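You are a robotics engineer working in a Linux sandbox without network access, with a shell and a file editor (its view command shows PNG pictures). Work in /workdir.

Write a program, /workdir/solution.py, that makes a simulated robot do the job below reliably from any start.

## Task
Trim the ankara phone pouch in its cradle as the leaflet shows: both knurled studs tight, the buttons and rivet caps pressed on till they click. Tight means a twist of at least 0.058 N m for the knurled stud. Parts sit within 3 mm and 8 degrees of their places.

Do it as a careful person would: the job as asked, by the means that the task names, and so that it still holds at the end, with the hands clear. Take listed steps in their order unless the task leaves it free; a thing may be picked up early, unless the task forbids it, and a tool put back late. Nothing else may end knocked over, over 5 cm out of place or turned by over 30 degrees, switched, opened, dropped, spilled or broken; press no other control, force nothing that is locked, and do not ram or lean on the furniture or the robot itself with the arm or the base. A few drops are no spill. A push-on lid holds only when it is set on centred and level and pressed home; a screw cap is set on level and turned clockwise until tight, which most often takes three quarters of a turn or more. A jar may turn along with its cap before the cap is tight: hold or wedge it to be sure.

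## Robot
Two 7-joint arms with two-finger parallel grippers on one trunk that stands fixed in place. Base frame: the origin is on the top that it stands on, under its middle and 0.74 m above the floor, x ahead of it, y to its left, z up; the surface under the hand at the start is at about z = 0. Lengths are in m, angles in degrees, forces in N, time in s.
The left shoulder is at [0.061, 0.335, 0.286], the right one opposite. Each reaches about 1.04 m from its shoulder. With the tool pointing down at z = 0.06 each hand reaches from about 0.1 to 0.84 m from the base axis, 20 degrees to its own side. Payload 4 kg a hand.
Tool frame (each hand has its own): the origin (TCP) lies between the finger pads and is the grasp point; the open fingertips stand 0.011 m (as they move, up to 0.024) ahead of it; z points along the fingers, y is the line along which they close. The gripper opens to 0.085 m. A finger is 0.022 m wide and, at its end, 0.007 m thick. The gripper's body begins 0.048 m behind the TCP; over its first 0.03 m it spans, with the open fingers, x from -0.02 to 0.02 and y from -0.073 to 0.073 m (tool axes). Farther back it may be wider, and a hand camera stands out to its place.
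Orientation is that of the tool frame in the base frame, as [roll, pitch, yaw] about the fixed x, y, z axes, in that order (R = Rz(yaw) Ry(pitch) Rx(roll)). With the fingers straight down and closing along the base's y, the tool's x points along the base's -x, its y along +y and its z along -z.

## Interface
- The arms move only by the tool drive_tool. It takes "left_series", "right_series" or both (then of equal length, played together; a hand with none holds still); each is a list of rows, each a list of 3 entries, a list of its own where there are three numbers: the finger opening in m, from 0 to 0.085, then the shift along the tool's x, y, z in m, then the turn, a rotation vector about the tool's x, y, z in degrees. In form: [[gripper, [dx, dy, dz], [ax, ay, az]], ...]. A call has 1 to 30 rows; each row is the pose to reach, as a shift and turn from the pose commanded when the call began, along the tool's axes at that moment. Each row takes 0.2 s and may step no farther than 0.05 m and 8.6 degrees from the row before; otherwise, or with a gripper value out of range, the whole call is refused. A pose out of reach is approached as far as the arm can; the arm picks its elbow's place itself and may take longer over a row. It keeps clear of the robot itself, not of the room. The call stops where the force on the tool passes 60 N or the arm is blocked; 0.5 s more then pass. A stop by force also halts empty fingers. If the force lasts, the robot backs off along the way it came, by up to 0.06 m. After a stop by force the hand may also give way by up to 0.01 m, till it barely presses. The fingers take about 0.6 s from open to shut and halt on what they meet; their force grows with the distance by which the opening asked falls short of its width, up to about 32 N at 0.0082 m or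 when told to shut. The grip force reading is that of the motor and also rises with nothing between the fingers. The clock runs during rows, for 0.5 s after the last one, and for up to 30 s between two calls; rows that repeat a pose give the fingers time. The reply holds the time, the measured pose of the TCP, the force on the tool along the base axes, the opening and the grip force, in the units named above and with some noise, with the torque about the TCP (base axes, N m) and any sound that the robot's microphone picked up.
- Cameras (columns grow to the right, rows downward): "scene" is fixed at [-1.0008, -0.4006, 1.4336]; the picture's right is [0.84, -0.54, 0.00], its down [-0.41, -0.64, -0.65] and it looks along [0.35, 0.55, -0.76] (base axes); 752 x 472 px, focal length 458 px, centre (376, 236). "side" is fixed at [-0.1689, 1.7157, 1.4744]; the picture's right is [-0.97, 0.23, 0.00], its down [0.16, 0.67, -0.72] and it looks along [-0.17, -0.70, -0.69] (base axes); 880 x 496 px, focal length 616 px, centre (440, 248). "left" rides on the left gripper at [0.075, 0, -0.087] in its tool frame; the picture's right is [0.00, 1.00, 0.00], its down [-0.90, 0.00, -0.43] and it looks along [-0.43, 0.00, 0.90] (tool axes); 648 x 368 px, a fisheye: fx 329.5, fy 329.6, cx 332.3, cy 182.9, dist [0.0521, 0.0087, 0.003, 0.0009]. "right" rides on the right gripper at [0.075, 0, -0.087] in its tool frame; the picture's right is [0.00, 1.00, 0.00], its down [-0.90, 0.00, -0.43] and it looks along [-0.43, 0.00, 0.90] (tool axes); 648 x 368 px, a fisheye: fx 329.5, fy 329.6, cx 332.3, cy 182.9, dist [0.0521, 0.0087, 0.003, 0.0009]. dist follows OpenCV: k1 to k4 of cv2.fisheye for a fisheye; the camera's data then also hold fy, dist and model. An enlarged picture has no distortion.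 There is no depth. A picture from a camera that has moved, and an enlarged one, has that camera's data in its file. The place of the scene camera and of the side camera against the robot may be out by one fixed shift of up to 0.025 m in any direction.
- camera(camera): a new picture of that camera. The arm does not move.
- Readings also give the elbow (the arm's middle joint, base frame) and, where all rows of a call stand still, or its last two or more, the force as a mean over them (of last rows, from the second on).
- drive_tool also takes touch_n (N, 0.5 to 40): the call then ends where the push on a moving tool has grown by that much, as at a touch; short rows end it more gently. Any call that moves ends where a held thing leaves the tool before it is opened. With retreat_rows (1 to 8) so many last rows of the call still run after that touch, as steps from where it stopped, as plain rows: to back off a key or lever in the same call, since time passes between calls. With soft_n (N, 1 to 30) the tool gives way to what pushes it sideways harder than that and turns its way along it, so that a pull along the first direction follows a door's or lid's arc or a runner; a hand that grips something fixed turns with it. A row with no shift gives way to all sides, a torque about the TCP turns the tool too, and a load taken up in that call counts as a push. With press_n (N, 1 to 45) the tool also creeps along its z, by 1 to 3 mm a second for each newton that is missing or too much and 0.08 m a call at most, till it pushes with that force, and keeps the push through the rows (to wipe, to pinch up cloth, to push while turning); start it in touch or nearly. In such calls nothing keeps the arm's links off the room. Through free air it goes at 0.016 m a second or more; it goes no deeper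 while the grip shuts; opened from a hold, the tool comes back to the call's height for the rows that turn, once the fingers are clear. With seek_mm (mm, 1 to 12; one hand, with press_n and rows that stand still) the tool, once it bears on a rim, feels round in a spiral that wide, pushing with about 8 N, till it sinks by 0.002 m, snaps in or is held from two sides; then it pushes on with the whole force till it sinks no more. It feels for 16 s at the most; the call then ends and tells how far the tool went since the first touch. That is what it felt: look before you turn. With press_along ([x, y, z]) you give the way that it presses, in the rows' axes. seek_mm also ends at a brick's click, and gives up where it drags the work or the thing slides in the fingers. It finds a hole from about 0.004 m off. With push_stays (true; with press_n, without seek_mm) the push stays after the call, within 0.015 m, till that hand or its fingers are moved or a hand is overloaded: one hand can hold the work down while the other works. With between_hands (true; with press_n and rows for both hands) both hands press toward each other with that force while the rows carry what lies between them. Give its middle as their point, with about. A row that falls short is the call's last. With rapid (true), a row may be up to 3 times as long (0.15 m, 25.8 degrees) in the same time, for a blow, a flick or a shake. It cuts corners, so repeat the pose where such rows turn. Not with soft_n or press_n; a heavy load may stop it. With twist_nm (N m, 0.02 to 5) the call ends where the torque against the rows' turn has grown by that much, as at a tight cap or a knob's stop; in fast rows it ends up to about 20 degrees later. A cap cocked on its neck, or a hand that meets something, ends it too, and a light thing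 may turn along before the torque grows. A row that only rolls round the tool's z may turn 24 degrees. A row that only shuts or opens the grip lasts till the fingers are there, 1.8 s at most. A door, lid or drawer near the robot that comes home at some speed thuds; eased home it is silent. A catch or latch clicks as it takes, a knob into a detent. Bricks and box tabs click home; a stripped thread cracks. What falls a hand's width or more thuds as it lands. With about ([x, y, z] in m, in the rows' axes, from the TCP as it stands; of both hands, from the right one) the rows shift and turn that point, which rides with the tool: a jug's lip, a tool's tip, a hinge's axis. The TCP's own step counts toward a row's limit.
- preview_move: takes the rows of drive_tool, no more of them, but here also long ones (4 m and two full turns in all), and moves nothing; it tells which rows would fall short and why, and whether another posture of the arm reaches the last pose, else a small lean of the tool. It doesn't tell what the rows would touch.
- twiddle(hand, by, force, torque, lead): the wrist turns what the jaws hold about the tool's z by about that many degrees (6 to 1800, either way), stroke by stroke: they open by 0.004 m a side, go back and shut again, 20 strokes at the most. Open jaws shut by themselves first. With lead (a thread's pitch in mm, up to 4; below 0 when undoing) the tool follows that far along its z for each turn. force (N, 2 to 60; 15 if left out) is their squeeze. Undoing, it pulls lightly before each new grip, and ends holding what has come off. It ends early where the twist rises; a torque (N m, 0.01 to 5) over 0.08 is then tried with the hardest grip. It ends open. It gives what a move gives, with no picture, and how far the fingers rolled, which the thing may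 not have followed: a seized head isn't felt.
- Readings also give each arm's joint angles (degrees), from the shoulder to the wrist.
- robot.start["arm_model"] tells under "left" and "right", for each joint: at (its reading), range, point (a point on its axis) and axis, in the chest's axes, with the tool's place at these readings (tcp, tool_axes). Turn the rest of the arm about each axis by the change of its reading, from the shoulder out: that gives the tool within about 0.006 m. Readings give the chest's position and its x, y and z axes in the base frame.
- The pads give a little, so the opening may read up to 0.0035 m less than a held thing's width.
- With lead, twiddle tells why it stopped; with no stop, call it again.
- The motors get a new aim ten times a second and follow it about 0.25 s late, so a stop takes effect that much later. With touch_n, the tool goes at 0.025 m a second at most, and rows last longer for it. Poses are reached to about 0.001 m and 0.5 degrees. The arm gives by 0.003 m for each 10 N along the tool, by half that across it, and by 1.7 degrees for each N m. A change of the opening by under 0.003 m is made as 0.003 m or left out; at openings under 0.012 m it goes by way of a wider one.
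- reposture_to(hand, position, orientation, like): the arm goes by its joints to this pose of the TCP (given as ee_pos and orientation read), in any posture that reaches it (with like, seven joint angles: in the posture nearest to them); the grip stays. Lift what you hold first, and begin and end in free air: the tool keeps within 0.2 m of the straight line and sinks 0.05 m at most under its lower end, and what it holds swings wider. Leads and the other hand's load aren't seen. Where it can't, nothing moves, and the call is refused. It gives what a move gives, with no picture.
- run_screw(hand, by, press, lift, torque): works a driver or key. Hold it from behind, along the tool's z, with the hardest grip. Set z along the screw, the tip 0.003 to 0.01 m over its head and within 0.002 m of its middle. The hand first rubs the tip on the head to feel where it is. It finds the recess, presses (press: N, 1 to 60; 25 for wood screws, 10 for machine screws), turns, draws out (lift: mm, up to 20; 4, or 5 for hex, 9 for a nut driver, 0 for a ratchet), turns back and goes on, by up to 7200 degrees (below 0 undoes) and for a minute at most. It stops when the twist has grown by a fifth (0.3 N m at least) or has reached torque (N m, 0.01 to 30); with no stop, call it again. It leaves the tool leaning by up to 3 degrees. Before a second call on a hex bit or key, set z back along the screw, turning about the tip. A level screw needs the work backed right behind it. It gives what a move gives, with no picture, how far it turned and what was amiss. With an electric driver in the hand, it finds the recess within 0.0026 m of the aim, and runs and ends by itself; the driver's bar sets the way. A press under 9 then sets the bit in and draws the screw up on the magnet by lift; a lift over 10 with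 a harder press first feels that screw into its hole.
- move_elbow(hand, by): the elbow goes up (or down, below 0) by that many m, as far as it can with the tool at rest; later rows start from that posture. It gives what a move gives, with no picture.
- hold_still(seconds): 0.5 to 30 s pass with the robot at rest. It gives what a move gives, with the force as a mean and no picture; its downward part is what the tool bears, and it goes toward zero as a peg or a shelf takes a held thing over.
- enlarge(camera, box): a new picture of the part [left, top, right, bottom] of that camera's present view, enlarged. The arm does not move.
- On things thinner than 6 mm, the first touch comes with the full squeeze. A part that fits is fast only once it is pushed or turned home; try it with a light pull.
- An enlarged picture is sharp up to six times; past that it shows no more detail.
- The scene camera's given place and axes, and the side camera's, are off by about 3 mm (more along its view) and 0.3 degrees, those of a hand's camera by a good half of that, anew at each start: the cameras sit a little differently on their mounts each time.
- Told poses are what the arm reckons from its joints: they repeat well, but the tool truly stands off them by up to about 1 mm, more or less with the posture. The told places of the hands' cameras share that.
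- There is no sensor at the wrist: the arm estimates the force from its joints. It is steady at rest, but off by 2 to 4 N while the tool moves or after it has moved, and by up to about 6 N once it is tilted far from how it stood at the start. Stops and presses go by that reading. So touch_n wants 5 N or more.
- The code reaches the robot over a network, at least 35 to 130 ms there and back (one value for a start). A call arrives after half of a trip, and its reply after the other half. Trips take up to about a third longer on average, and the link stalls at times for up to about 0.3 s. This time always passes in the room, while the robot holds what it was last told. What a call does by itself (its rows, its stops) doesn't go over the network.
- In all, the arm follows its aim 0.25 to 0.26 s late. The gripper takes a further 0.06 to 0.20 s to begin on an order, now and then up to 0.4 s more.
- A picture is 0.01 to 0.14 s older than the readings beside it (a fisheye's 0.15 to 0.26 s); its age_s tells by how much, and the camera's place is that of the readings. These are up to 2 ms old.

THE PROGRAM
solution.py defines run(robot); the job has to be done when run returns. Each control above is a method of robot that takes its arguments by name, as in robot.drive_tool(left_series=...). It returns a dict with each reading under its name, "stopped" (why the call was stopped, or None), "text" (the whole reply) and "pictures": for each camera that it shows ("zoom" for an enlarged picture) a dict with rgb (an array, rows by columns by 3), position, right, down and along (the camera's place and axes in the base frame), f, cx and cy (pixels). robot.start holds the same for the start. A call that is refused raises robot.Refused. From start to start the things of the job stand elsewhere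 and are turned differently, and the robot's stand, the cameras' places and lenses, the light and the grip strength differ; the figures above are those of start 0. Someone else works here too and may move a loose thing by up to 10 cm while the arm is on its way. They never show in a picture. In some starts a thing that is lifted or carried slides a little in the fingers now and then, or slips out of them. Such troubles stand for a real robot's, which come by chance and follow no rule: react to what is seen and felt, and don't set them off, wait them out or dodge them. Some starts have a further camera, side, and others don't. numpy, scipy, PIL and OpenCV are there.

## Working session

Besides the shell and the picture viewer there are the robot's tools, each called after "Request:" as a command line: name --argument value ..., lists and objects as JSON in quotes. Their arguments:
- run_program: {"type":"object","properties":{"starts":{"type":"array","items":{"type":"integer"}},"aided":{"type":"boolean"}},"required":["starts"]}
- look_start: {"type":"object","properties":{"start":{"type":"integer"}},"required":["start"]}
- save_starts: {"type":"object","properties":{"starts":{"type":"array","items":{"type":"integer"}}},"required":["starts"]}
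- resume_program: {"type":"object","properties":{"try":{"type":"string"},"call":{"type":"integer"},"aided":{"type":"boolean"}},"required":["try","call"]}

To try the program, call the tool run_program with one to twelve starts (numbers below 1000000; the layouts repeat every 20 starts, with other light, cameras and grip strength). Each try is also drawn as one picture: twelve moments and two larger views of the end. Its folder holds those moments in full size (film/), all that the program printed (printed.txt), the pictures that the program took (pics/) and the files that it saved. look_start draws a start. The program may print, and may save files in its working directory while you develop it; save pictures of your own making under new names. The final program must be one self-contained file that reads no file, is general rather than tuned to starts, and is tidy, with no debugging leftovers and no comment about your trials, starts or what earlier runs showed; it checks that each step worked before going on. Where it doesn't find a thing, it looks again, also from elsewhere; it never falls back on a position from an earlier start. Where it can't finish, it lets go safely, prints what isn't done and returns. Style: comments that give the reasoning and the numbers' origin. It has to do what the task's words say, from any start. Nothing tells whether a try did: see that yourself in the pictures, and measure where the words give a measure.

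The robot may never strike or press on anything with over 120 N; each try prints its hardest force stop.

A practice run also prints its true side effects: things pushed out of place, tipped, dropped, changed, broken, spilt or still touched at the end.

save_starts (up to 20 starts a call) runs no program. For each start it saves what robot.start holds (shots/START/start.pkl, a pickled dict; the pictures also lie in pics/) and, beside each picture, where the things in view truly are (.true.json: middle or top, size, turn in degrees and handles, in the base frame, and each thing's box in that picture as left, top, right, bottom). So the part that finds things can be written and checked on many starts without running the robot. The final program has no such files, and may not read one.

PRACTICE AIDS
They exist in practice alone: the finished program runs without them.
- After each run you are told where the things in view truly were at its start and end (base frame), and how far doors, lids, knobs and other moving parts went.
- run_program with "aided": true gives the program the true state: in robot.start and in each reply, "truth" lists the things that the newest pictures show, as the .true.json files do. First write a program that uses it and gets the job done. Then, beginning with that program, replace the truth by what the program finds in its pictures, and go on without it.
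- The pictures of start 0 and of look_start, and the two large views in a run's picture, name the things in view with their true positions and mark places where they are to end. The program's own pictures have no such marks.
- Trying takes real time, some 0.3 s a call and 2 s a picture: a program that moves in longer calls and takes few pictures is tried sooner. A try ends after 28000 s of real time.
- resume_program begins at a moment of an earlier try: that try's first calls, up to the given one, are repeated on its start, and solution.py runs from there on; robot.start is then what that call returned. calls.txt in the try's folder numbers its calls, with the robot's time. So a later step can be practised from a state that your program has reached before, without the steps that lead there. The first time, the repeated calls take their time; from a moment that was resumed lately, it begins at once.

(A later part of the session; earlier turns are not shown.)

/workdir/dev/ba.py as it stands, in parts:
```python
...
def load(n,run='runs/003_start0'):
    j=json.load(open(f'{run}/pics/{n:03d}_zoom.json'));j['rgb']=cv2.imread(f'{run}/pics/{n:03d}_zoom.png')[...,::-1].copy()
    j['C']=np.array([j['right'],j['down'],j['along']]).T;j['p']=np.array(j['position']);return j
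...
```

```bash
cd /workdir && ls -la . dev dev/src runs && nproc && free -g
```

```text
.:
total 40
drwxr-xr-x  8 agent agent 4096 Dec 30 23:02 .
drwxr-xr-x 22 root  root  4096 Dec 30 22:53 ..
drwxr-xr-x  3 agent agent 4096 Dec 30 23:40 dev
drwxr-xr-x  2 agent agent 4096 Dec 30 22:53 pics
drwxr-xr-x 18 agent agent 4096 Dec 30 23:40 runs
drwxr-xr-x 22 agent agent 4096 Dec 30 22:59 shots
-rw-r--r--  1 agent agent 3713 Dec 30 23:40 solution.py
drwxr-xr-x  3 agent agent 4096 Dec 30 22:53 start0
drwxr-xr-x  2 agent agent 4096 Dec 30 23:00 view

dev:
total 36
drwxr-xr-x 3 agent agent 4096 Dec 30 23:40 .
drwxr-xr-x 8 agent agent 4096 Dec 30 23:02 ..
-rw-r--r-- 1 agent agent 3160 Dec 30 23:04 ba.py
-rw-r--r-- 1 agent agent 1847 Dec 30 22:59 base.py
-rw-r--r-- 1 agent agent 3531 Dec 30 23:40 collect.py
-rw-r--r-- 1 agent agent  802 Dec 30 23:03 mont.py
-rw-r--r-- 1 agent agent 2970 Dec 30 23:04 pins.py
drwxr-xr-x 2 agent agent 4096 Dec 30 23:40 src
-rw-r--r-- 1 agent agent  176 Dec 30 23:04 x003.npy

dev/src:
total 12
drwxr-xr-x 2 agent agent 4096 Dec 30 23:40 .
drwxr-xr-x 3 agent agent 4096 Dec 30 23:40 ..
-rw-r--r-- 1 agent agent  182 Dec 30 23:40 00_head.py

runs:
total 72
drwxr-xr-x 18 agent agent 4096 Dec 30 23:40 .
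drwxr-xr-x  8 agent agent 4096 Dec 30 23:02 ..
drwxr-xr-x  4 agent agent 4096 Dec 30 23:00 002_start0
drwxr-xr-x  4 agent agent 4096 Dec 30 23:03 003_start0
drwxr-xr-x  4 agent agent 4096 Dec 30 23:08 004_start0
drwxr-xr-x  4 agent agent 4096 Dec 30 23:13 005_start0
drwxr-xr-x  4 agent agent 4096 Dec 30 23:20 006_start0
drwxr-xr-x  4 agent agent 4096 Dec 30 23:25 007_start0
drwxr-xr-x  4 agent agent 4096 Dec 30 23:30 008_start0
drwxr-xr-x  4 agent agent 4096 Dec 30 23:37 009_start0
drwxr-xr-x  4 agent agent 4096 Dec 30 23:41 010_start1
drwxr-xr-x  4 agent agent 4096 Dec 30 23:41 010_start10
drwxr-xr-x  4 agent agent 4096 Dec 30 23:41 010_start11
drwxr-xr-x  4 agent agent 4096 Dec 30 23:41 010_start15
drwxr-xr-x  4 agent agent 4096 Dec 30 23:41 010_start3
drwxr-xr-x  4 agent agent 4096 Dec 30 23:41 010_start4
drwxr-xr-x  4 agent agent 4096 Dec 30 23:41 010_start7
drwxr-xr-x  4 agent agent 4096 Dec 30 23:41 010_start9
2
               total        used        free      shared  buff/cache   available
Mem:               3           0           3           0           0           3
Swap:              0           0           0
```

```bash
cd /workdir && cat dev/src/00_head.py dev/collect.py && cat dev/ba.py && cat dev/pins.py dev/mont.py
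```

```text
import math

import cv2
import numpy as np
from scipy.optimize import least_squares, minimize
from scipy.spatial.transform import Rotation

MM = 0.001
UP = np.array([0.0, 0.0, 1.0])
import pickle
DOWN = np.diag([-1.0, 1.0, -1.0])
def turn(axis, degrees): return Rotation.from_euler(axis, degrees, degrees=True).as_matrix()
def attitude(yaw, lean): return turn('z', yaw) @ turn('y', lean) @ DOWN
class Hand:
    def __init__(s, robot, side):
        s.robot, s.side, s.last = robot, side, robot.start
        s.p = np.array(s.read('ee_pos')); s.yaw = s.lean = 0.0; s.gap = 0.085
    def read(s, k): return s.last[f'{s.side}_{k}']
    def move(s, p, yaw=None, lean=None, gap=None, hold=0):
        a = np.r_[s.p, s.yaw, s.lean]; b = np.r_[p, s.yaw if yaw is None else yaw, s.lean if lean is None else lean]
        s.gap = s.gap if gap is None else gap
        n = max(1, math.ceil(np.linalg.norm((b-a)[:3])/0.045), math.ceil(np.linalg.norm((b-a)[3:])/8.3))
        path = [a+(b-a)*k/n for k in range(1, n+1)] + [b]*hold
        for i in range(0, len(path), 20):
            R = attitude(s.yaw, s.lean)
            rows = [[s.gap, (R.T@(q[:3]-s.p)).tolist(), Rotation.from_matrix(R.T@attitude(*q[3:])).as_rotvec(degrees=True).tolist()] for q in path[i:i+20]]
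            s.last = s.robot.drive_tool(**{s.side+'_series': rows})
            q = path[i:i+20][-1]; s.p, s.yaw, s.lean = q[:3], q[3], q[4]
        e = np.array(s.read('ee_pos'))-s.p
        print(s.side, np.round(s.p,3), s.yaw, s.lean, 'err', np.round(e*1000,1), s.read('joint angles'), s.last['stopped'])
        if np.linalg.norm(e) > 0.002: s.p = s.p+e
def run(robot):
    LOG = []
    L, R = Hand(robot,'left'), Hand(robot,'right')
    def shot(h, tag, box=None):
        r = robot.enlarge(camera=h.side, box=box) if box else robot.camera(camera=h.side)
        pic = dict(r['pictures']['zoom' if box else h.side]); pic['rgb'] = cv2.imencode('.png', pic['rgb'])[1]
        LOG.append(dict(tag=tag, side=h.side, pic=pic, tcp=h.read('ee_pos'), rpy=h.read('orientation'), gap=h.gap, truth=r.get('truth')))
        return r
    T = {}
    def survey(h):
        for r in [shot(h,'survey'), shot(h,'surveyz',[40,0,340,230]), shot(h,'surveyz',[324,0,624,230])]:
            for t in r['truth']: T[(t['name'],tuple(t['centre']))] = t
    for h, y, leans in [(L,0.45,(-8,22)),(R,0.1,(-8,22)),(R,-0.15,(22,-8))]:
        for lean in leans:
            h.move([0.33,y,0.3], lean=lean, hold=2); survey(h)
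    def aim(h, t, yaw, lean, d):
        h.move(np.array(t)-attitude(yaw,lean)@(np.array([0.075,0,-0.087])+d*np.array([-0.431,0,0.902])), yaw, lean, hold=3)
    P = [t for t in T.values() if 'phone' in t['name']][0]['centre']
    L.move([0.36,0.62,0.3],0,0)
    for t in T.values():
        if any(k in t['name'] for k in ('strap','tab','large','stud')):
            c=t['centre']; d=math.hypot(c[0]-0.06,c[1]+0.33)
            if d<0.27 or d>0.7 or c[0]<0.15: continue
            aim(R,c,0,0,0.19); shot(R,t['name'],[252,103,412,263])
    for yaw, d, dy in [(0,0.19,0.03),(0,0.24,-0.03),(-90,0.2,0),(-180,0.2,0)]:
        aim(R,np.add(P,[0,dy,0]),yaw,0,d); shot(R,'pouch',[202,40,462,300])
        robot.hold_still(seconds=0.5); shot(R,'pouch2',[202,40,462,300])
    R.move([0.35,-0.3,0.25],-90,0)
    for yaw, d, dy, lean in [(0,0.24,0.03,10),(-90,0.22,0,0),(-180,0.22,0,-10)]:
        aim(L,np.add(P,[0,dy,0]),yaw,lean,d); shot(L,'pouch',[202,40,462,300])
    for t in T.values():
        if any(k in t['name'] for k in ('covered','rivet','band')):
            aim(L,t['centre'],-180,-14 if 'covered' in t['name'] else 0,0.19); shot(L,t['name'],[222,73,442,293] if 'band' in t['name'] else [252,103,412,263])
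    pickle.dump(LOG, open('log.pkl','wb'))
import sys,json,pickle,glob
sys.path.insert(0,'dev')
from base import *
from scipy.optimize import least_squares
np.set_printoptions(precision=4,suppress=True,linewidth=160)
for i in range(4):
    s=pickle.load(open(f'shots/{i}/start.pkl','rb'))
    for k in ['left','right']:
        R=R_of(s[k+'_orientation']);c=s['pictures'][k]
        print(i,k,R.T@(c['position']-s[k+'_ee_pos']),R.T@c['along'],R.T@c['right'],c['f'],c['cx'],c['cy'],c['dist'])
def load(n,run='runs/003_start0'):
    j=json.load(open(f'{run}/pics/{n:03d}_zoom.json'));j['rgb']=cv2.imread(f'{run}/pics/{n:03d}_zoom.png')[...,::-1].copy()
    j['C']=np.array([j['right'],j['down'],j['along']]).T;j['p']=np.array(j['position']);return j
def corr(v,x):
    return v['p']+v['C']@x[:3], v['C']@Rot.from_rotvec(x[3:6]).as_matrix()
def hit(v,uv,z,x=np.zeros(6),tilt=(0,0)):
    p,C=corr(v,x);d=np.c_[(uv[:,0]-v['cx'])/v['f'],(uv[:,1]-v['cy'])/v['f'],np.ones(len(uv))]@C.T
    n=np.array([tilt[0],tilt[1],1]);o=np.array([0.302,0.15,z])
    return p+d*(((o-p)@n)/(d@n))[:,None]
def proj(v,P,x=np.zeros(6)):
    p,C=corr(v,x);q=(P-p)@C
    return np.stack([v['cx']+v['f']*q[...,0]/q[...,2],v['cy']+v['f']*q[...,1]/q[...,2]],-1)
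def ortho(v,c,half,z,res,x=np.zeros(6)):
    n0,n1=int(2*half[0]/res),int(2*half[1]/res)
    X,Y=np.meshgrid(c[0]+half[0]-res*(np.arange(n0)),c[1]+half[1]-res*np.arange(n1),indexing='ij')
    uv=proj(v,np.stack([X,Y,np.full_like(X,z)],-1),x).astype(np.float32)
    return cv2.remap(v['rgb'],uv[...,0],uv[...,1],cv2.INTER_CUBIC),uv
if __name__=='__main__':
    V=[load(n) for n in [5,7,9,12,14,16,19,21,23]]
    print([(v['f'],v['cx'],v['cy']) for v in V[:2]])
    sift=cv2.SIFT_create();F=[]
    for v in V:
        o,uv=ortho(v,(0.302,0.15),(0.048,0.088),0.028,0.0002)
        g=o[...,0];k,d=sift.detectAndCompute(g,None)
        pt=np.array([q.pt for q in k],np.float32)
        pix=np.stack([cv2.remap(uv[...,a],pt[None,:,0],pt[None,:,1],cv2.INTER_LINEAR)[0] for a in (0,1)],1)
        F.append((pt,d,pix.astype(float)))
    M=[]
    for a in range(9):
        for b in range(a+1,9):
            m=cv2.BFMatcher().knnMatch(F[a][1],F[b][1],k=2)
            m=[q[0] for q in m if q[0].distance<0.6*q[1].distance and np.linalg.norm(F[a][0][q[0].queryIdx]-F[b][0][q[0].trainIdx])<40]
            if len(m)>10: M.append((a,b,F[a][2][[q.queryIdx for q in m]],F[b][2][[q.trainIdx for q in m]]))
    print(len(M),[len(m[2]) for m in M])
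    zdir=V[0]['C'].T@[0,0,1];xdir=V[0]['C'].T@[-1,0,0];ydir=V[0]['C'].T@[0,1,0]
    def X(t): return np.r_[t[0]*xdir+t[1]*ydir,t[2:5]]
    for off in [0,0.5,-0.5]:
        def res(t):
            return np.concatenate([(hit(V[a],pa+off,t[5],X(t),t[6:8])-hit(V[b],pb+off,t[5],X(t),t[6:8]))[:,:2].ravel() for a,b,pa,pb in M])*1000
        s=least_squares(res,[0,0,0,0,0,0.028,0,0],loss='soft_l1',f_scale=0.1,x_scale=0.001)
        t=s.x;print(off,t[:2]*1000,np.degrees(t[2:5]),t[5],np.degrees(t[6:]),np.median(abs(s.fun)))
        if off==0:
            np.save('dev/x003.npy',X(t))
            for a,b,pa,pb in M: print(a,b,np.median((hit(V[a],pa,t[5],X(t),t[6:8])-hit(V[b],pb,t[5],X(t),t[6:8]))[:,:2],0)*1000,end=' | ')
            print()
import sys
sys.path.insert(0,'dev')
import io,contextlib
with contextlib.redirect_stdout(io.StringIO()):
    from ba import *
from scipy.optimize import minimize
x=np.load('dev/x003.npy')
V=[load(n) for n in [5,7,9,12,14,16,19,21,23,43,45]]
Z=0.0271
P=[(-58,34,10),(-58,-34,10),(-9,30,6),(-9,0,6),(-9,-30,6),(31,35,6),(31,-35,6),(53,35,13),(53,-35,13),(38,0,10),(76,0,6)]
for v in V:
    im=v['rgb'].astype(np.float32); v['g']=cv2.GaussianBlur(im[...,1],(0,0),0.7)
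ang=np.linspace(0,2*np.pi,32,endpoint=False);ring=np.c_[np.cos(ang),np.sin(ang),0*ang]
def hull(v,c,h,post):
    c=np.array([c[0],c[1],Z])
    prof=[(0.002,0),(0.002,h-0.0008),(0.0012,h)] if post else [(0.002,0),(0.002,h-0.0025),(0.0009,h)]
    uv=proj(v,np.concatenate([c+ring*r+[0,0,z] for r,z in prof]),x).astype(np.float32)
    H=cv2.convexHull(uv)[:,0]
    d=np.roll(H,-1,0)-H;l=np.linalg.norm(d,axis=1);s=np.r_[0,np.cumsum(l)]
    t=np.linspace(0,s[-1],80,endpoint=False);i=np.searchsorted(s,t,'right')-1
    return H[i]+d[i]*((t-s[i])/l[i])[:,None], np.c_[d[i,1],-d[i,0]]/l[i,None]
def samp(g,p): return cv2.remap(g,p[None,:,0].astype(np.float32),p[None,:,1].astype(np.float32),cv2.INTER_LINEAR)[0]
def score(t,post,k):
    s=0
    for v in V:
        p,n=hull(v,t[:2]/1000,t[2]/1000,post)
        if p.min()<5 or p.max()>640: continue
        s+=np.mean(np.sqrt(np.clip(samp(v['g'],p-k*n)-samp(v['g'],p+k*n),0,80)))
    return -s
out=[]
for u,w,h in P:
    t=np.array([302+w+.0,150-u,h]);post=h>12
    for k in (4,2,1):
        t=minimize(score,t,args=(post,k),method='Nelder-Mead',options=dict(initial_simplex=np.vstack([t,t+np.eye(3)*k*0.4]),xatol=0.01,fatol=0.001)).x
    print('u %.2f v %.2f h %.2f'%(150-t[1],t[0]-302,t[2]));out.append((t,post))
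ims=[]
for v in [V[2],V[9]]:
    im=v['rgb'].copy()
    for t,post in out:
        p,n=hull(v,t[:2]/1000,t[2]/1000,post)
        for q in p[::3]:
            if 0<q.min() and q.max()<647: im[int(round(q[1])),int(round(q[0]))]=(0,255,0)
    ims.append(im)
cv2.imwrite('view/a.png',np.hstack(ims)[::-1,::-1,::-1])
# part orthos with 5mm ticks
def tick(o,res):
    o=o.copy();st=int(round(0.005/res))
    c0,c1=o.shape[0]//2,o.shape[1]//2
    for i in range(c0%st,o.shape[0],st):
        for j in range(c1%st,o.shape[1],st): o[max(i-1,0):i+1,max(j-1,0):j+1]=(255,0,0)
    return o
a=tick(ortho(load(28),(0.362,-0.024),(0.025,0.04),0.021,0.0001,x)[0],0.0001)
b=tick(ortho(load(31),(0.287,-0.041),(0.025,0.04),0.021,0.0001,x)[0],0.0001)
c=tick(ortho(load(33),(0.287,-0.115),(0.025,0.02),0.028,0.0001,x)[0],0.0001)
d=tick(ortho(load(38),(0.272,0.305),(0.025,0.02),0.027,0.0001,x)[0],0.0001)
e=tick(ortho(load(35),(0.439,0.242),(0.025,0.02),0.021,0.0001,x)[0],0.0001)
f=cv2.resize(load(40)['rgb'][::-1,::-1],(500,500))[:,50:450]
g=cv2.resize(load(50)['rgb'][::-1,::-1],(800,800))[150:650]
h=cv2.resize(load(52)['rgb'][::-1,::-1],(800,800))[150:650]
cv2.imwrite('view/b.png',np.vstack([np.hstack([a,b]),np.hstack([c,d,e,f]),np.hstack([g,h])])[...,::-1])
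import sys,glob
from PIL import Image, ImageDraw
def mont(files,out,cols=3,size=None,rot=180):
    ims=[Image.open(f).convert('RGB').rotate(rot) for f in files]
    if size: ims=[i.resize((size,int(i.height*size/i.width)),Image.LANCZOS) for i in ims]
    w=max(i.width for i in ims);h=max(i.height for i in ims)
    W=Image.new('RGB',(w*cols,h*((len(ims)+cols-1)//cols)))
    for k,(i,f) in enumerate(zip(ims,files)):
        ImageDraw.Draw(i).text((4,4),f.split('/')[-1],fill=(255,255,0))
        W.paste(i,((k%cols)*w,(k//cols)*h))
    W.save(out)
if __name__=='__main__':
    run=sys.argv[1]; cols=int(sys.argv[2]); size=int(sys.argv[3])
    d=glob.glob(f'runs/{run}*')[0]
    files=[sorted(glob.glob(f'{d}/pics/{int(n):03d}_*.png'))[0] for n in sys.argv[4:]]
    mont(files,'view/a.png',cols,size)
```

View /workdir/start0/pics/000_right.png

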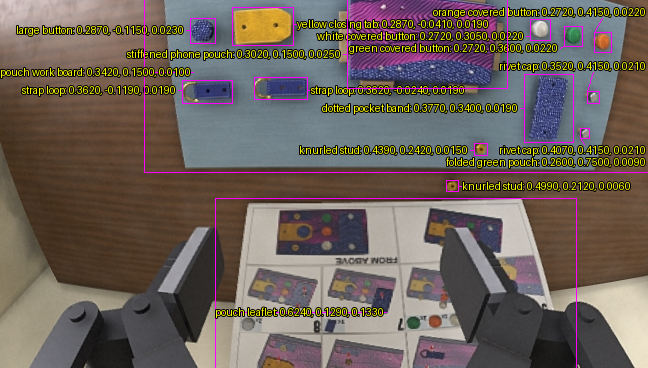

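```bash
cd /workdir && cat > /tmp/a.py <<'E'
import pickle,cv2,numpy as np
ims=[]
for i in range(20):
    s=pickle.load(open(f'shots/{i}/start.pkl','rb'))
    im=s['pictures']['right']['rgb'][150:368,170:570][::-1,::-1]
    ims.append(im)
W=np.vstack([np.hstack(ims[r*4:r*4+4]) for r in range(5)])
cv2.imwrite('view/a.png',W[...,::-1])
E
python3 /tmp/a.py; python3 - <<'E'
import pickle
L=pickle.load(open('/workdir/runs/010_start1/log.pkl','rb'))
for i,l in enumerate(L): print(i,l['tag'],l['side'],l['tcp'],l['rpy'],{k:v for k,v in l['pic'].items() if k in('f','age_s')})
print(L[0]['pic'].keys(), L[1]['pic'].keys()); print(L[3]['truth'][:3])
E
```

```text
0 survey left [0.33, 0.4502, 0.2998] [179.9, 7.8, -179.8] {'f': 329.5, 'age_s': 0.234}
1 surveyz left [0.33, 0.4502, 0.2998] [179.9, 7.8, -179.8] {'f': 497.2, 'age_s': 0.224}
2 surveyz left [0.33, 0.4502, 0.2998] [179.9, 7.8, -179.8] {'f': 498.1, 'age_s': 0.224}
3 survey left [0.3306, 0.4501, 0.3004] [179.8, -21.8, -180.0] {'f': 329.5, 'age_s': 0.239}
4 surveyz left [0.3306, 0.4501, 0.3004] [179.8, -21.8, -180.0] {'f': 497.2, 'age_s': 0.252}
5 surveyz left [0.3306, 0.4501, 0.3004] [179.8, -21.8, -180.0] {'f': 498.1, 'age_s': 0.252}
6 survey right [0.3296, 0.0996, 0.3] [179.8, 8.0, 179.8] {'f': 329.5, 'age_s': 0.182}
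7 surveyz right [0.3296, 0.0996, 0.3] [179.8, 8.0, 179.8] {'f': 497.2, 'age_s': 0.162}
8 surveyz right [0.3296, 0.0996, 0.3] [179.8, 8.0, 179.8] {'f': 498.1, 'age_s': 0.175}
9 survey right [0.33, 0.0997, 0.2999] [179.9, -22.0, -180.0] {'f': 329.5, 'age_s': 0.166}
10 surveyz right [0.33, 0.0997, 0.2999] [179.9, -22.0, -180.0] {'f': 497.2, 'age_s': 0.156}
11 surveyz right [0.33, 0.0997, 0.2999] [179.9, -22.0, -180.0] {'f': 498.1, 'age_s': 0.18}
12 survey right [0.3298, -0.1503, 0.3004] [179.9, -22.0, -180.0] {'f': 329.5, 'age_s': 0.161}
13 surveyz right [0.3298, -0.1503, 0.3004] [179.9, -22.0, -180.0] {'f': 497.2, 'age_s': 0.174}
14 surveyz right [0.3298, -0.1503, 0.3004] [179.9, -22.0, -180.0] {'f': 498.1, 'age_s': 0.165}
15 survey right [0.3294, -0.1503, 0.3001] [-179.9, 8.1, -179.8] {'f': 329.5, 'age_s': 0.156}
16 surveyz right [0.3294, -0.1503, 0.3001] [-179.9, 8.1, -179.8] {'f': 497.2, 'age_s': 0.169}
17 surveyz right [0.3294, -0.1503, 0.3001] [-179.9, 8.1, -179.8] {'f': 498.1, 'age_s': 0.169}
18 yellow closing tab right [0.28, -0.0408, 0.1032] [-180.0, 0.1, 179.9] {'f': 1290.4, 'age_s': 0.182}
19 strap loop right [0.3548, -0.0246, 0.1035] [-180.0, 0.1, 179.9] {'f': 1290.4, 'age_s': 0.173}
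20 strap loop right [0.355, -0.1193, 0.1038] [-180.0, 0.1, 179.9] {'f': 1290.4, 'age_s': 0.177}
21 knurled stud right [0.3949, -0.1376, 0.0994] [-180.0, 0.1, 179.9] {'f': 1290.4, 'age_s': 0.158}
22 large button right [0.2798, -0.1153, 0.1077] [-180.0, 0.1, 179.9] {'f': 1290.4, 'age_s': 0.162}
23 pouch right [0.2951, 0.1797, 0.1093] [-180.0, 0.1, 179.9] {'f': 741.9, 'age_s': 0.154}
24 pouch2 right [0.2951, 0.1797, 0.1093] [-180.0, 0.1, 179.9] {'f': 741.9, 'age_s': 0.181}
25 pouch right [0.2734, 0.1198, 0.1546] [-180.0, 0.1, 179.9] {'f': 741.9, 'age_s': 0.162}
26 pouch2 right [0.2734, 0.1198, 0.1546] [-180.0, 0.1, 179.9] {'f': 741.9, 'age_s': 0.166}
27 pouch right [0.3023, 0.1614, 0.1188] [-179.7, 0.1, 89.9] {'f': 741.9, 'age_s': 0.181}
28 pouch2 right [0.3023, 0.1614, 0.1188] [-179.7, 0.1, 89.9] {'f': 741.9, 'age_s': 0.175}
29 pouch right [0.3131, 0.15, 0.1186] [-179.7, 0.1, 0.1] {'f': 741.9, 'age_s': 0.167}
30 pouch2 right [0.3131, 0.15, 0.1186] [-179.7, 0.1, 0.1] {'f': 741.9, 'age_s': 0.161}
31 pouch left [0.2963, 0.18, 0.1576] [-179.9, -9.8, 179.9] {'f': 741.9, 'age_s': 0.244}
32 pouch left [0.302, 0.1694, 0.1371] [-179.8, -0.1, 90.0] {'f': 741.9, 'age_s': 0.249}
33 pouch left [0.3411, 0.1498, 0.1317] [-180.0, 10.1, 0.0] {'f': 741.9, 'age_s': 0.231}
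34 dotted pocket band left [0.384, 0.3397, 0.1035] [-179.9, 0.1, -0.2] {'f': 909.9, 'age_s': 0.246}
35 rivet cap left [0.4137, 0.4152, 0.1058] [-179.9, 0.1, -0.2] {'f': 1290.4, 'age_s': 0.25}
36 rivet cap left [0.3592, 0.415, 0.1058] [-179.9, 0.1, -0.2] {'f': 1290.4, 'age_s': 0.221}
37 green covered button left [0.2994, 0.36, 0.1026] [180.0, 14.0, -0.1] {'f': 1290.4, 'age_s': 0.225}
38 orange covered button left [0.2991, 0.4151, 0.1026] [180.0, 14.0, -0.1] {'f': 1290.4, 'age_s': 0.25}
39 white covered button left [0.2993, 0.3049, 0.1022] [180.0, 14.0, -0.1] {'f': 1290.4, 'age_s': 0.231}
dict_keys(['position', 'right', 'down', 'along', 'f', 'cx', 'cy', 'fy', 'dist', 'model', 'age_s', 'rgb']) dict_keys(['position', 'right', 'down', 'along', 'f', 'cx', 'cy', 'age_s', 'rgb'])
[{'name': 'dotted pocket band', 'centre': [0.377, 0.34, 0.019], 'size': [0.048, 0.09, 0.004], 'yaw': -90.0, 'tilt': 0, 'foot_top_z': [0.017, 0.021]}, {'name': 'yellow closing tab', 'centre': [0.287, -0.041, 0.019], 'size': [0.068, 0.04, 0.004], 'yaw': -90.0, 'tilt': 0, 'foot_top_z': [0.017, 0.021]}, {'name': 'strap loop', 'centre': [0.362, -0.024, 0.019], 'size': [0.066, 0.028, 0.004], 'yaw': -90.0, 'tilt': 0, 'foot_top_z': [0.017, 0.021]}]
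```

View /workdir/view/a.png

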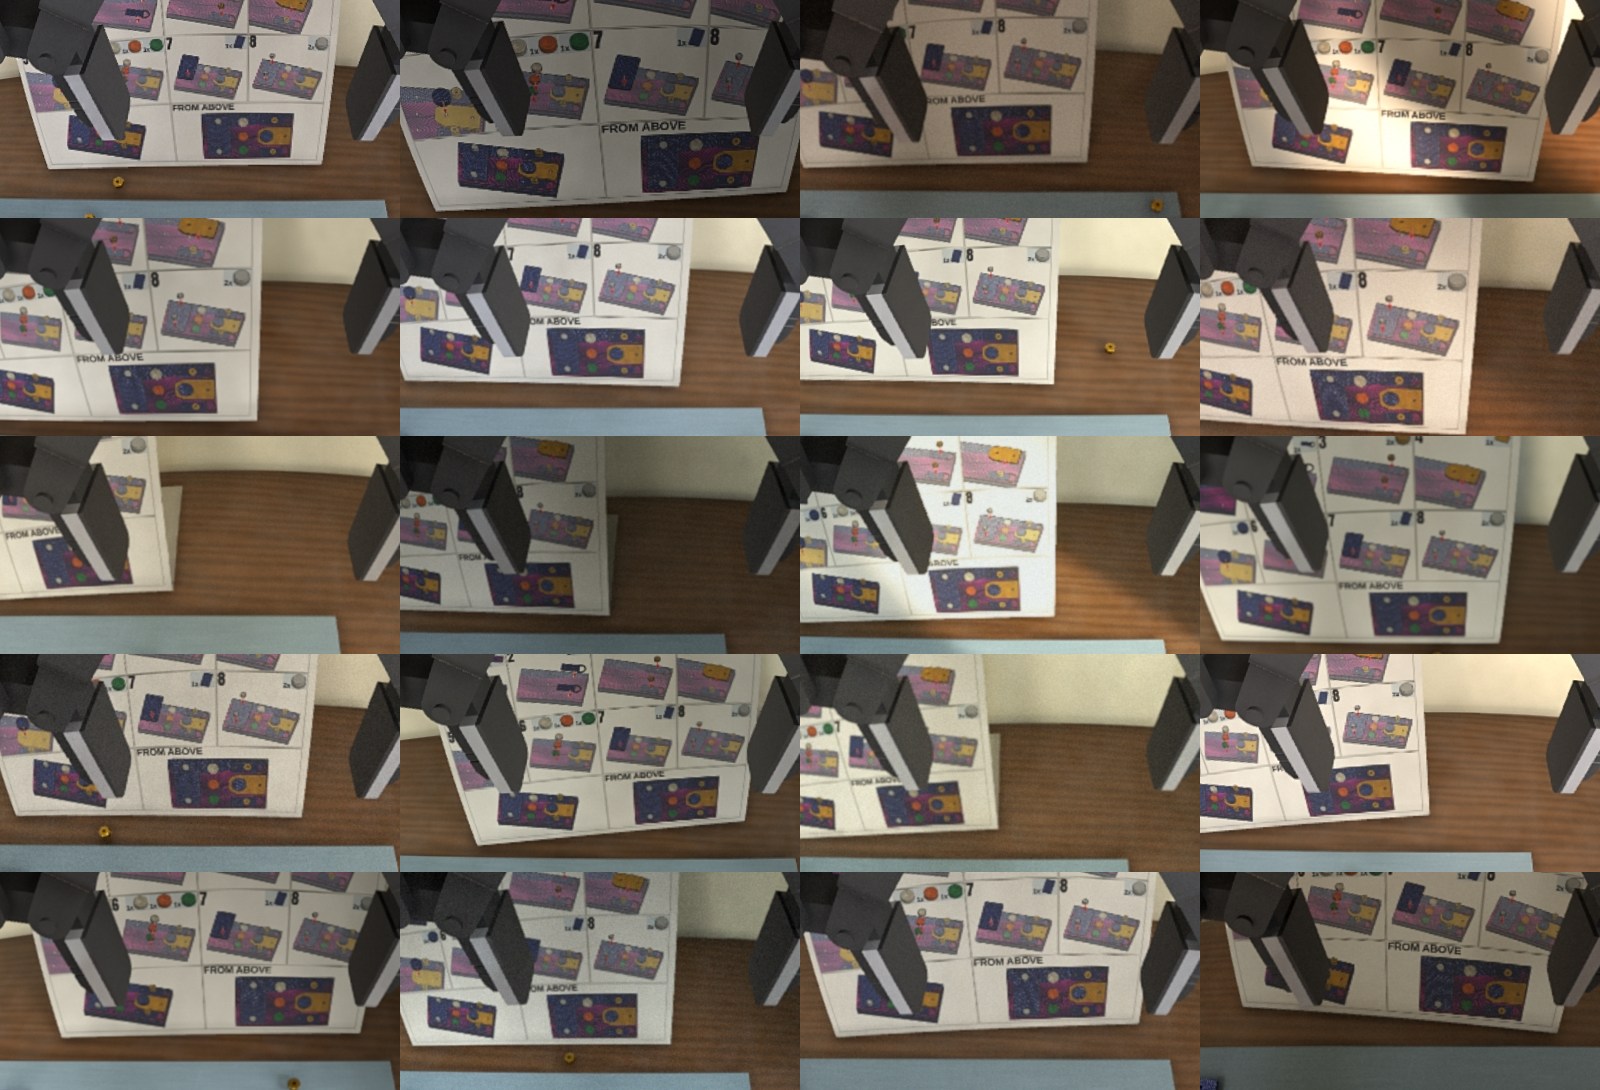

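```bash
cd /workdir && cat > dev/ds.py <<'E'
import pickle,cv2,numpy as np
np.set_printoptions(precision=4,suppress=True,linewidth=170)
STARTS=[1,3,4,7,9,10,11,15]
def load(k,run='010'):
    L=pickle.load(open(f'/workdir/runs/{run}_start{k}/log.pkl','rb'))
    for l in L: l['pic']['rgb']=cv2.imdecode(l['pic']['rgb'],1)
    return L
def grid(ims,cols,out='view/a.png'):
    h=max(i.shape[0] for i in ims);w=max(i.shape[1] for i in ims)
    W=np.zeros((h*((len(ims)+cols-1)//cols),w*cols,3),np.uint8)
    for k,i in enumerate(ims):
        if i.ndim==2: i=np.dstack([i]*3)
        W[k//cols*h:k//cols*h+i.shape[0],k%cols*w:k%cols*w+i.shape[1]]=i
    cv2.imwrite('/workdir/'+out,W[...,::-1])
E
cat > /tmp/a.py <<'E'
import sys;sys.path.insert(0,'dev')
from ds import *
ims=[]
for k in (3,9):
    L=load(k)
    ims+=[L[i]['pic']['rgb'][::-1,::-1] for i in (0,6,15,3,9,12)]
grid(ims,3)
E
python3 /tmp/a.py
```

```text
(no output)
```

View /workdir/view/a.png

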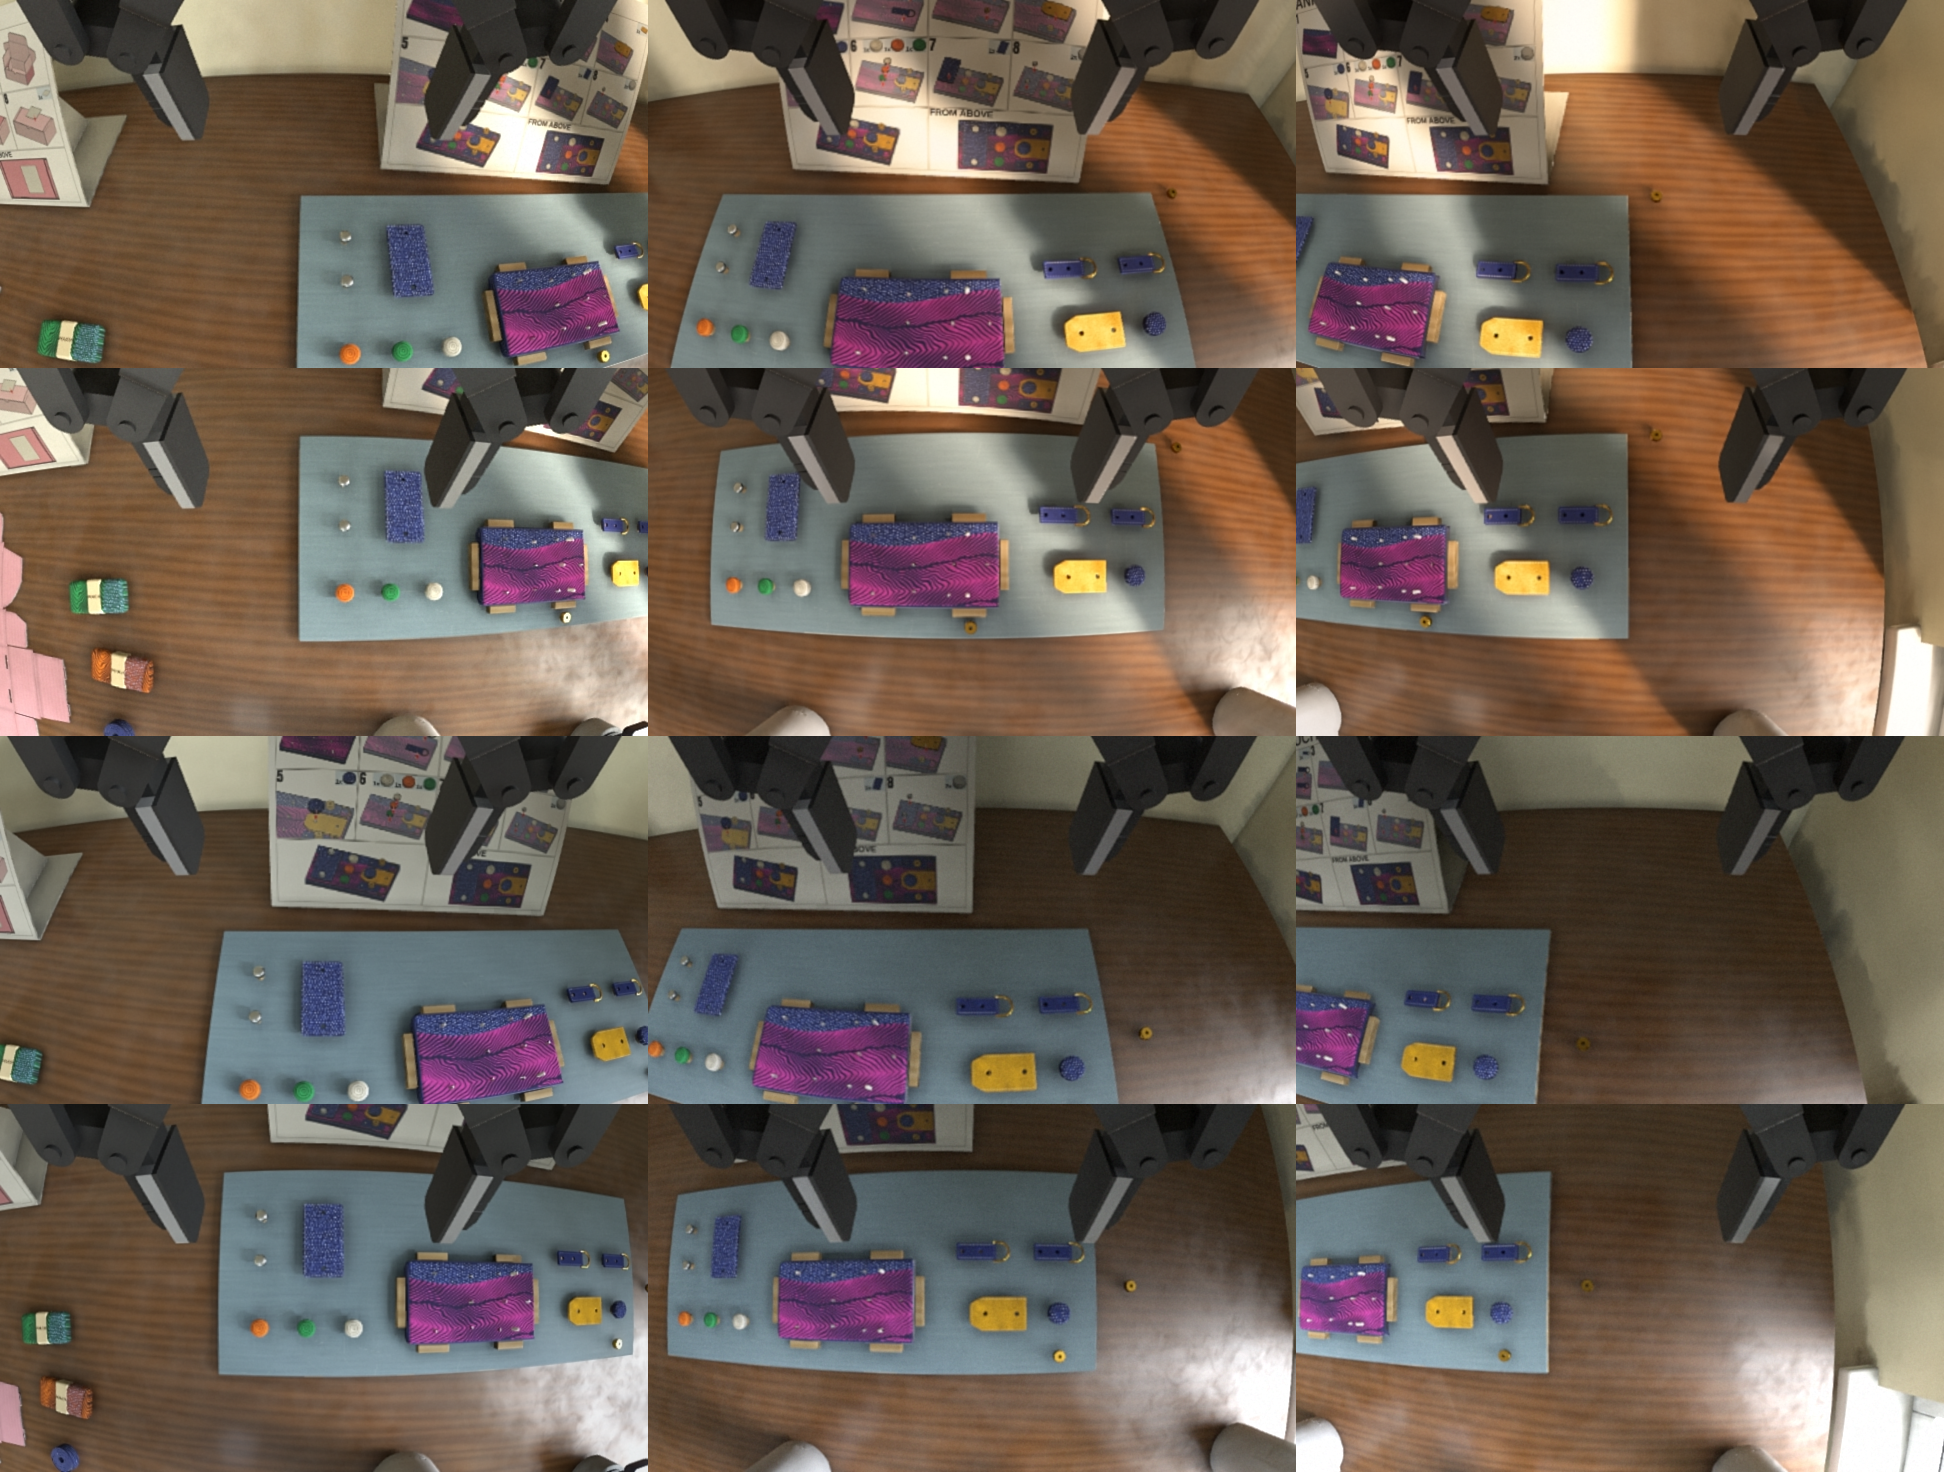

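```bash
cd /workdir && cat > /tmp/a.py <<'E'
import sys;sys.path.insert(0,'dev')
from ds import *
ims=[]
for k in STARTS:
    L=load(k)
    row=[]
    for tag in ('knurled stud','large button','rivet cap','rivet cap2','green covered button','orange covered button','white covered button'):
        c=[l for l in L if l['tag']==tag.rstrip('2')]
        if not c: row.append(np.zeros((240,240,3),np.uint8)); continue
        l=c[-1] if tag.endswith('2') else c[0]
        row.append(l['pic']['rgb'][204:444,204:444][::-1,::-1])
    ims+=row
grid(ims,7)
E
python3 /tmp/a.py
```

```text
(no output)
```

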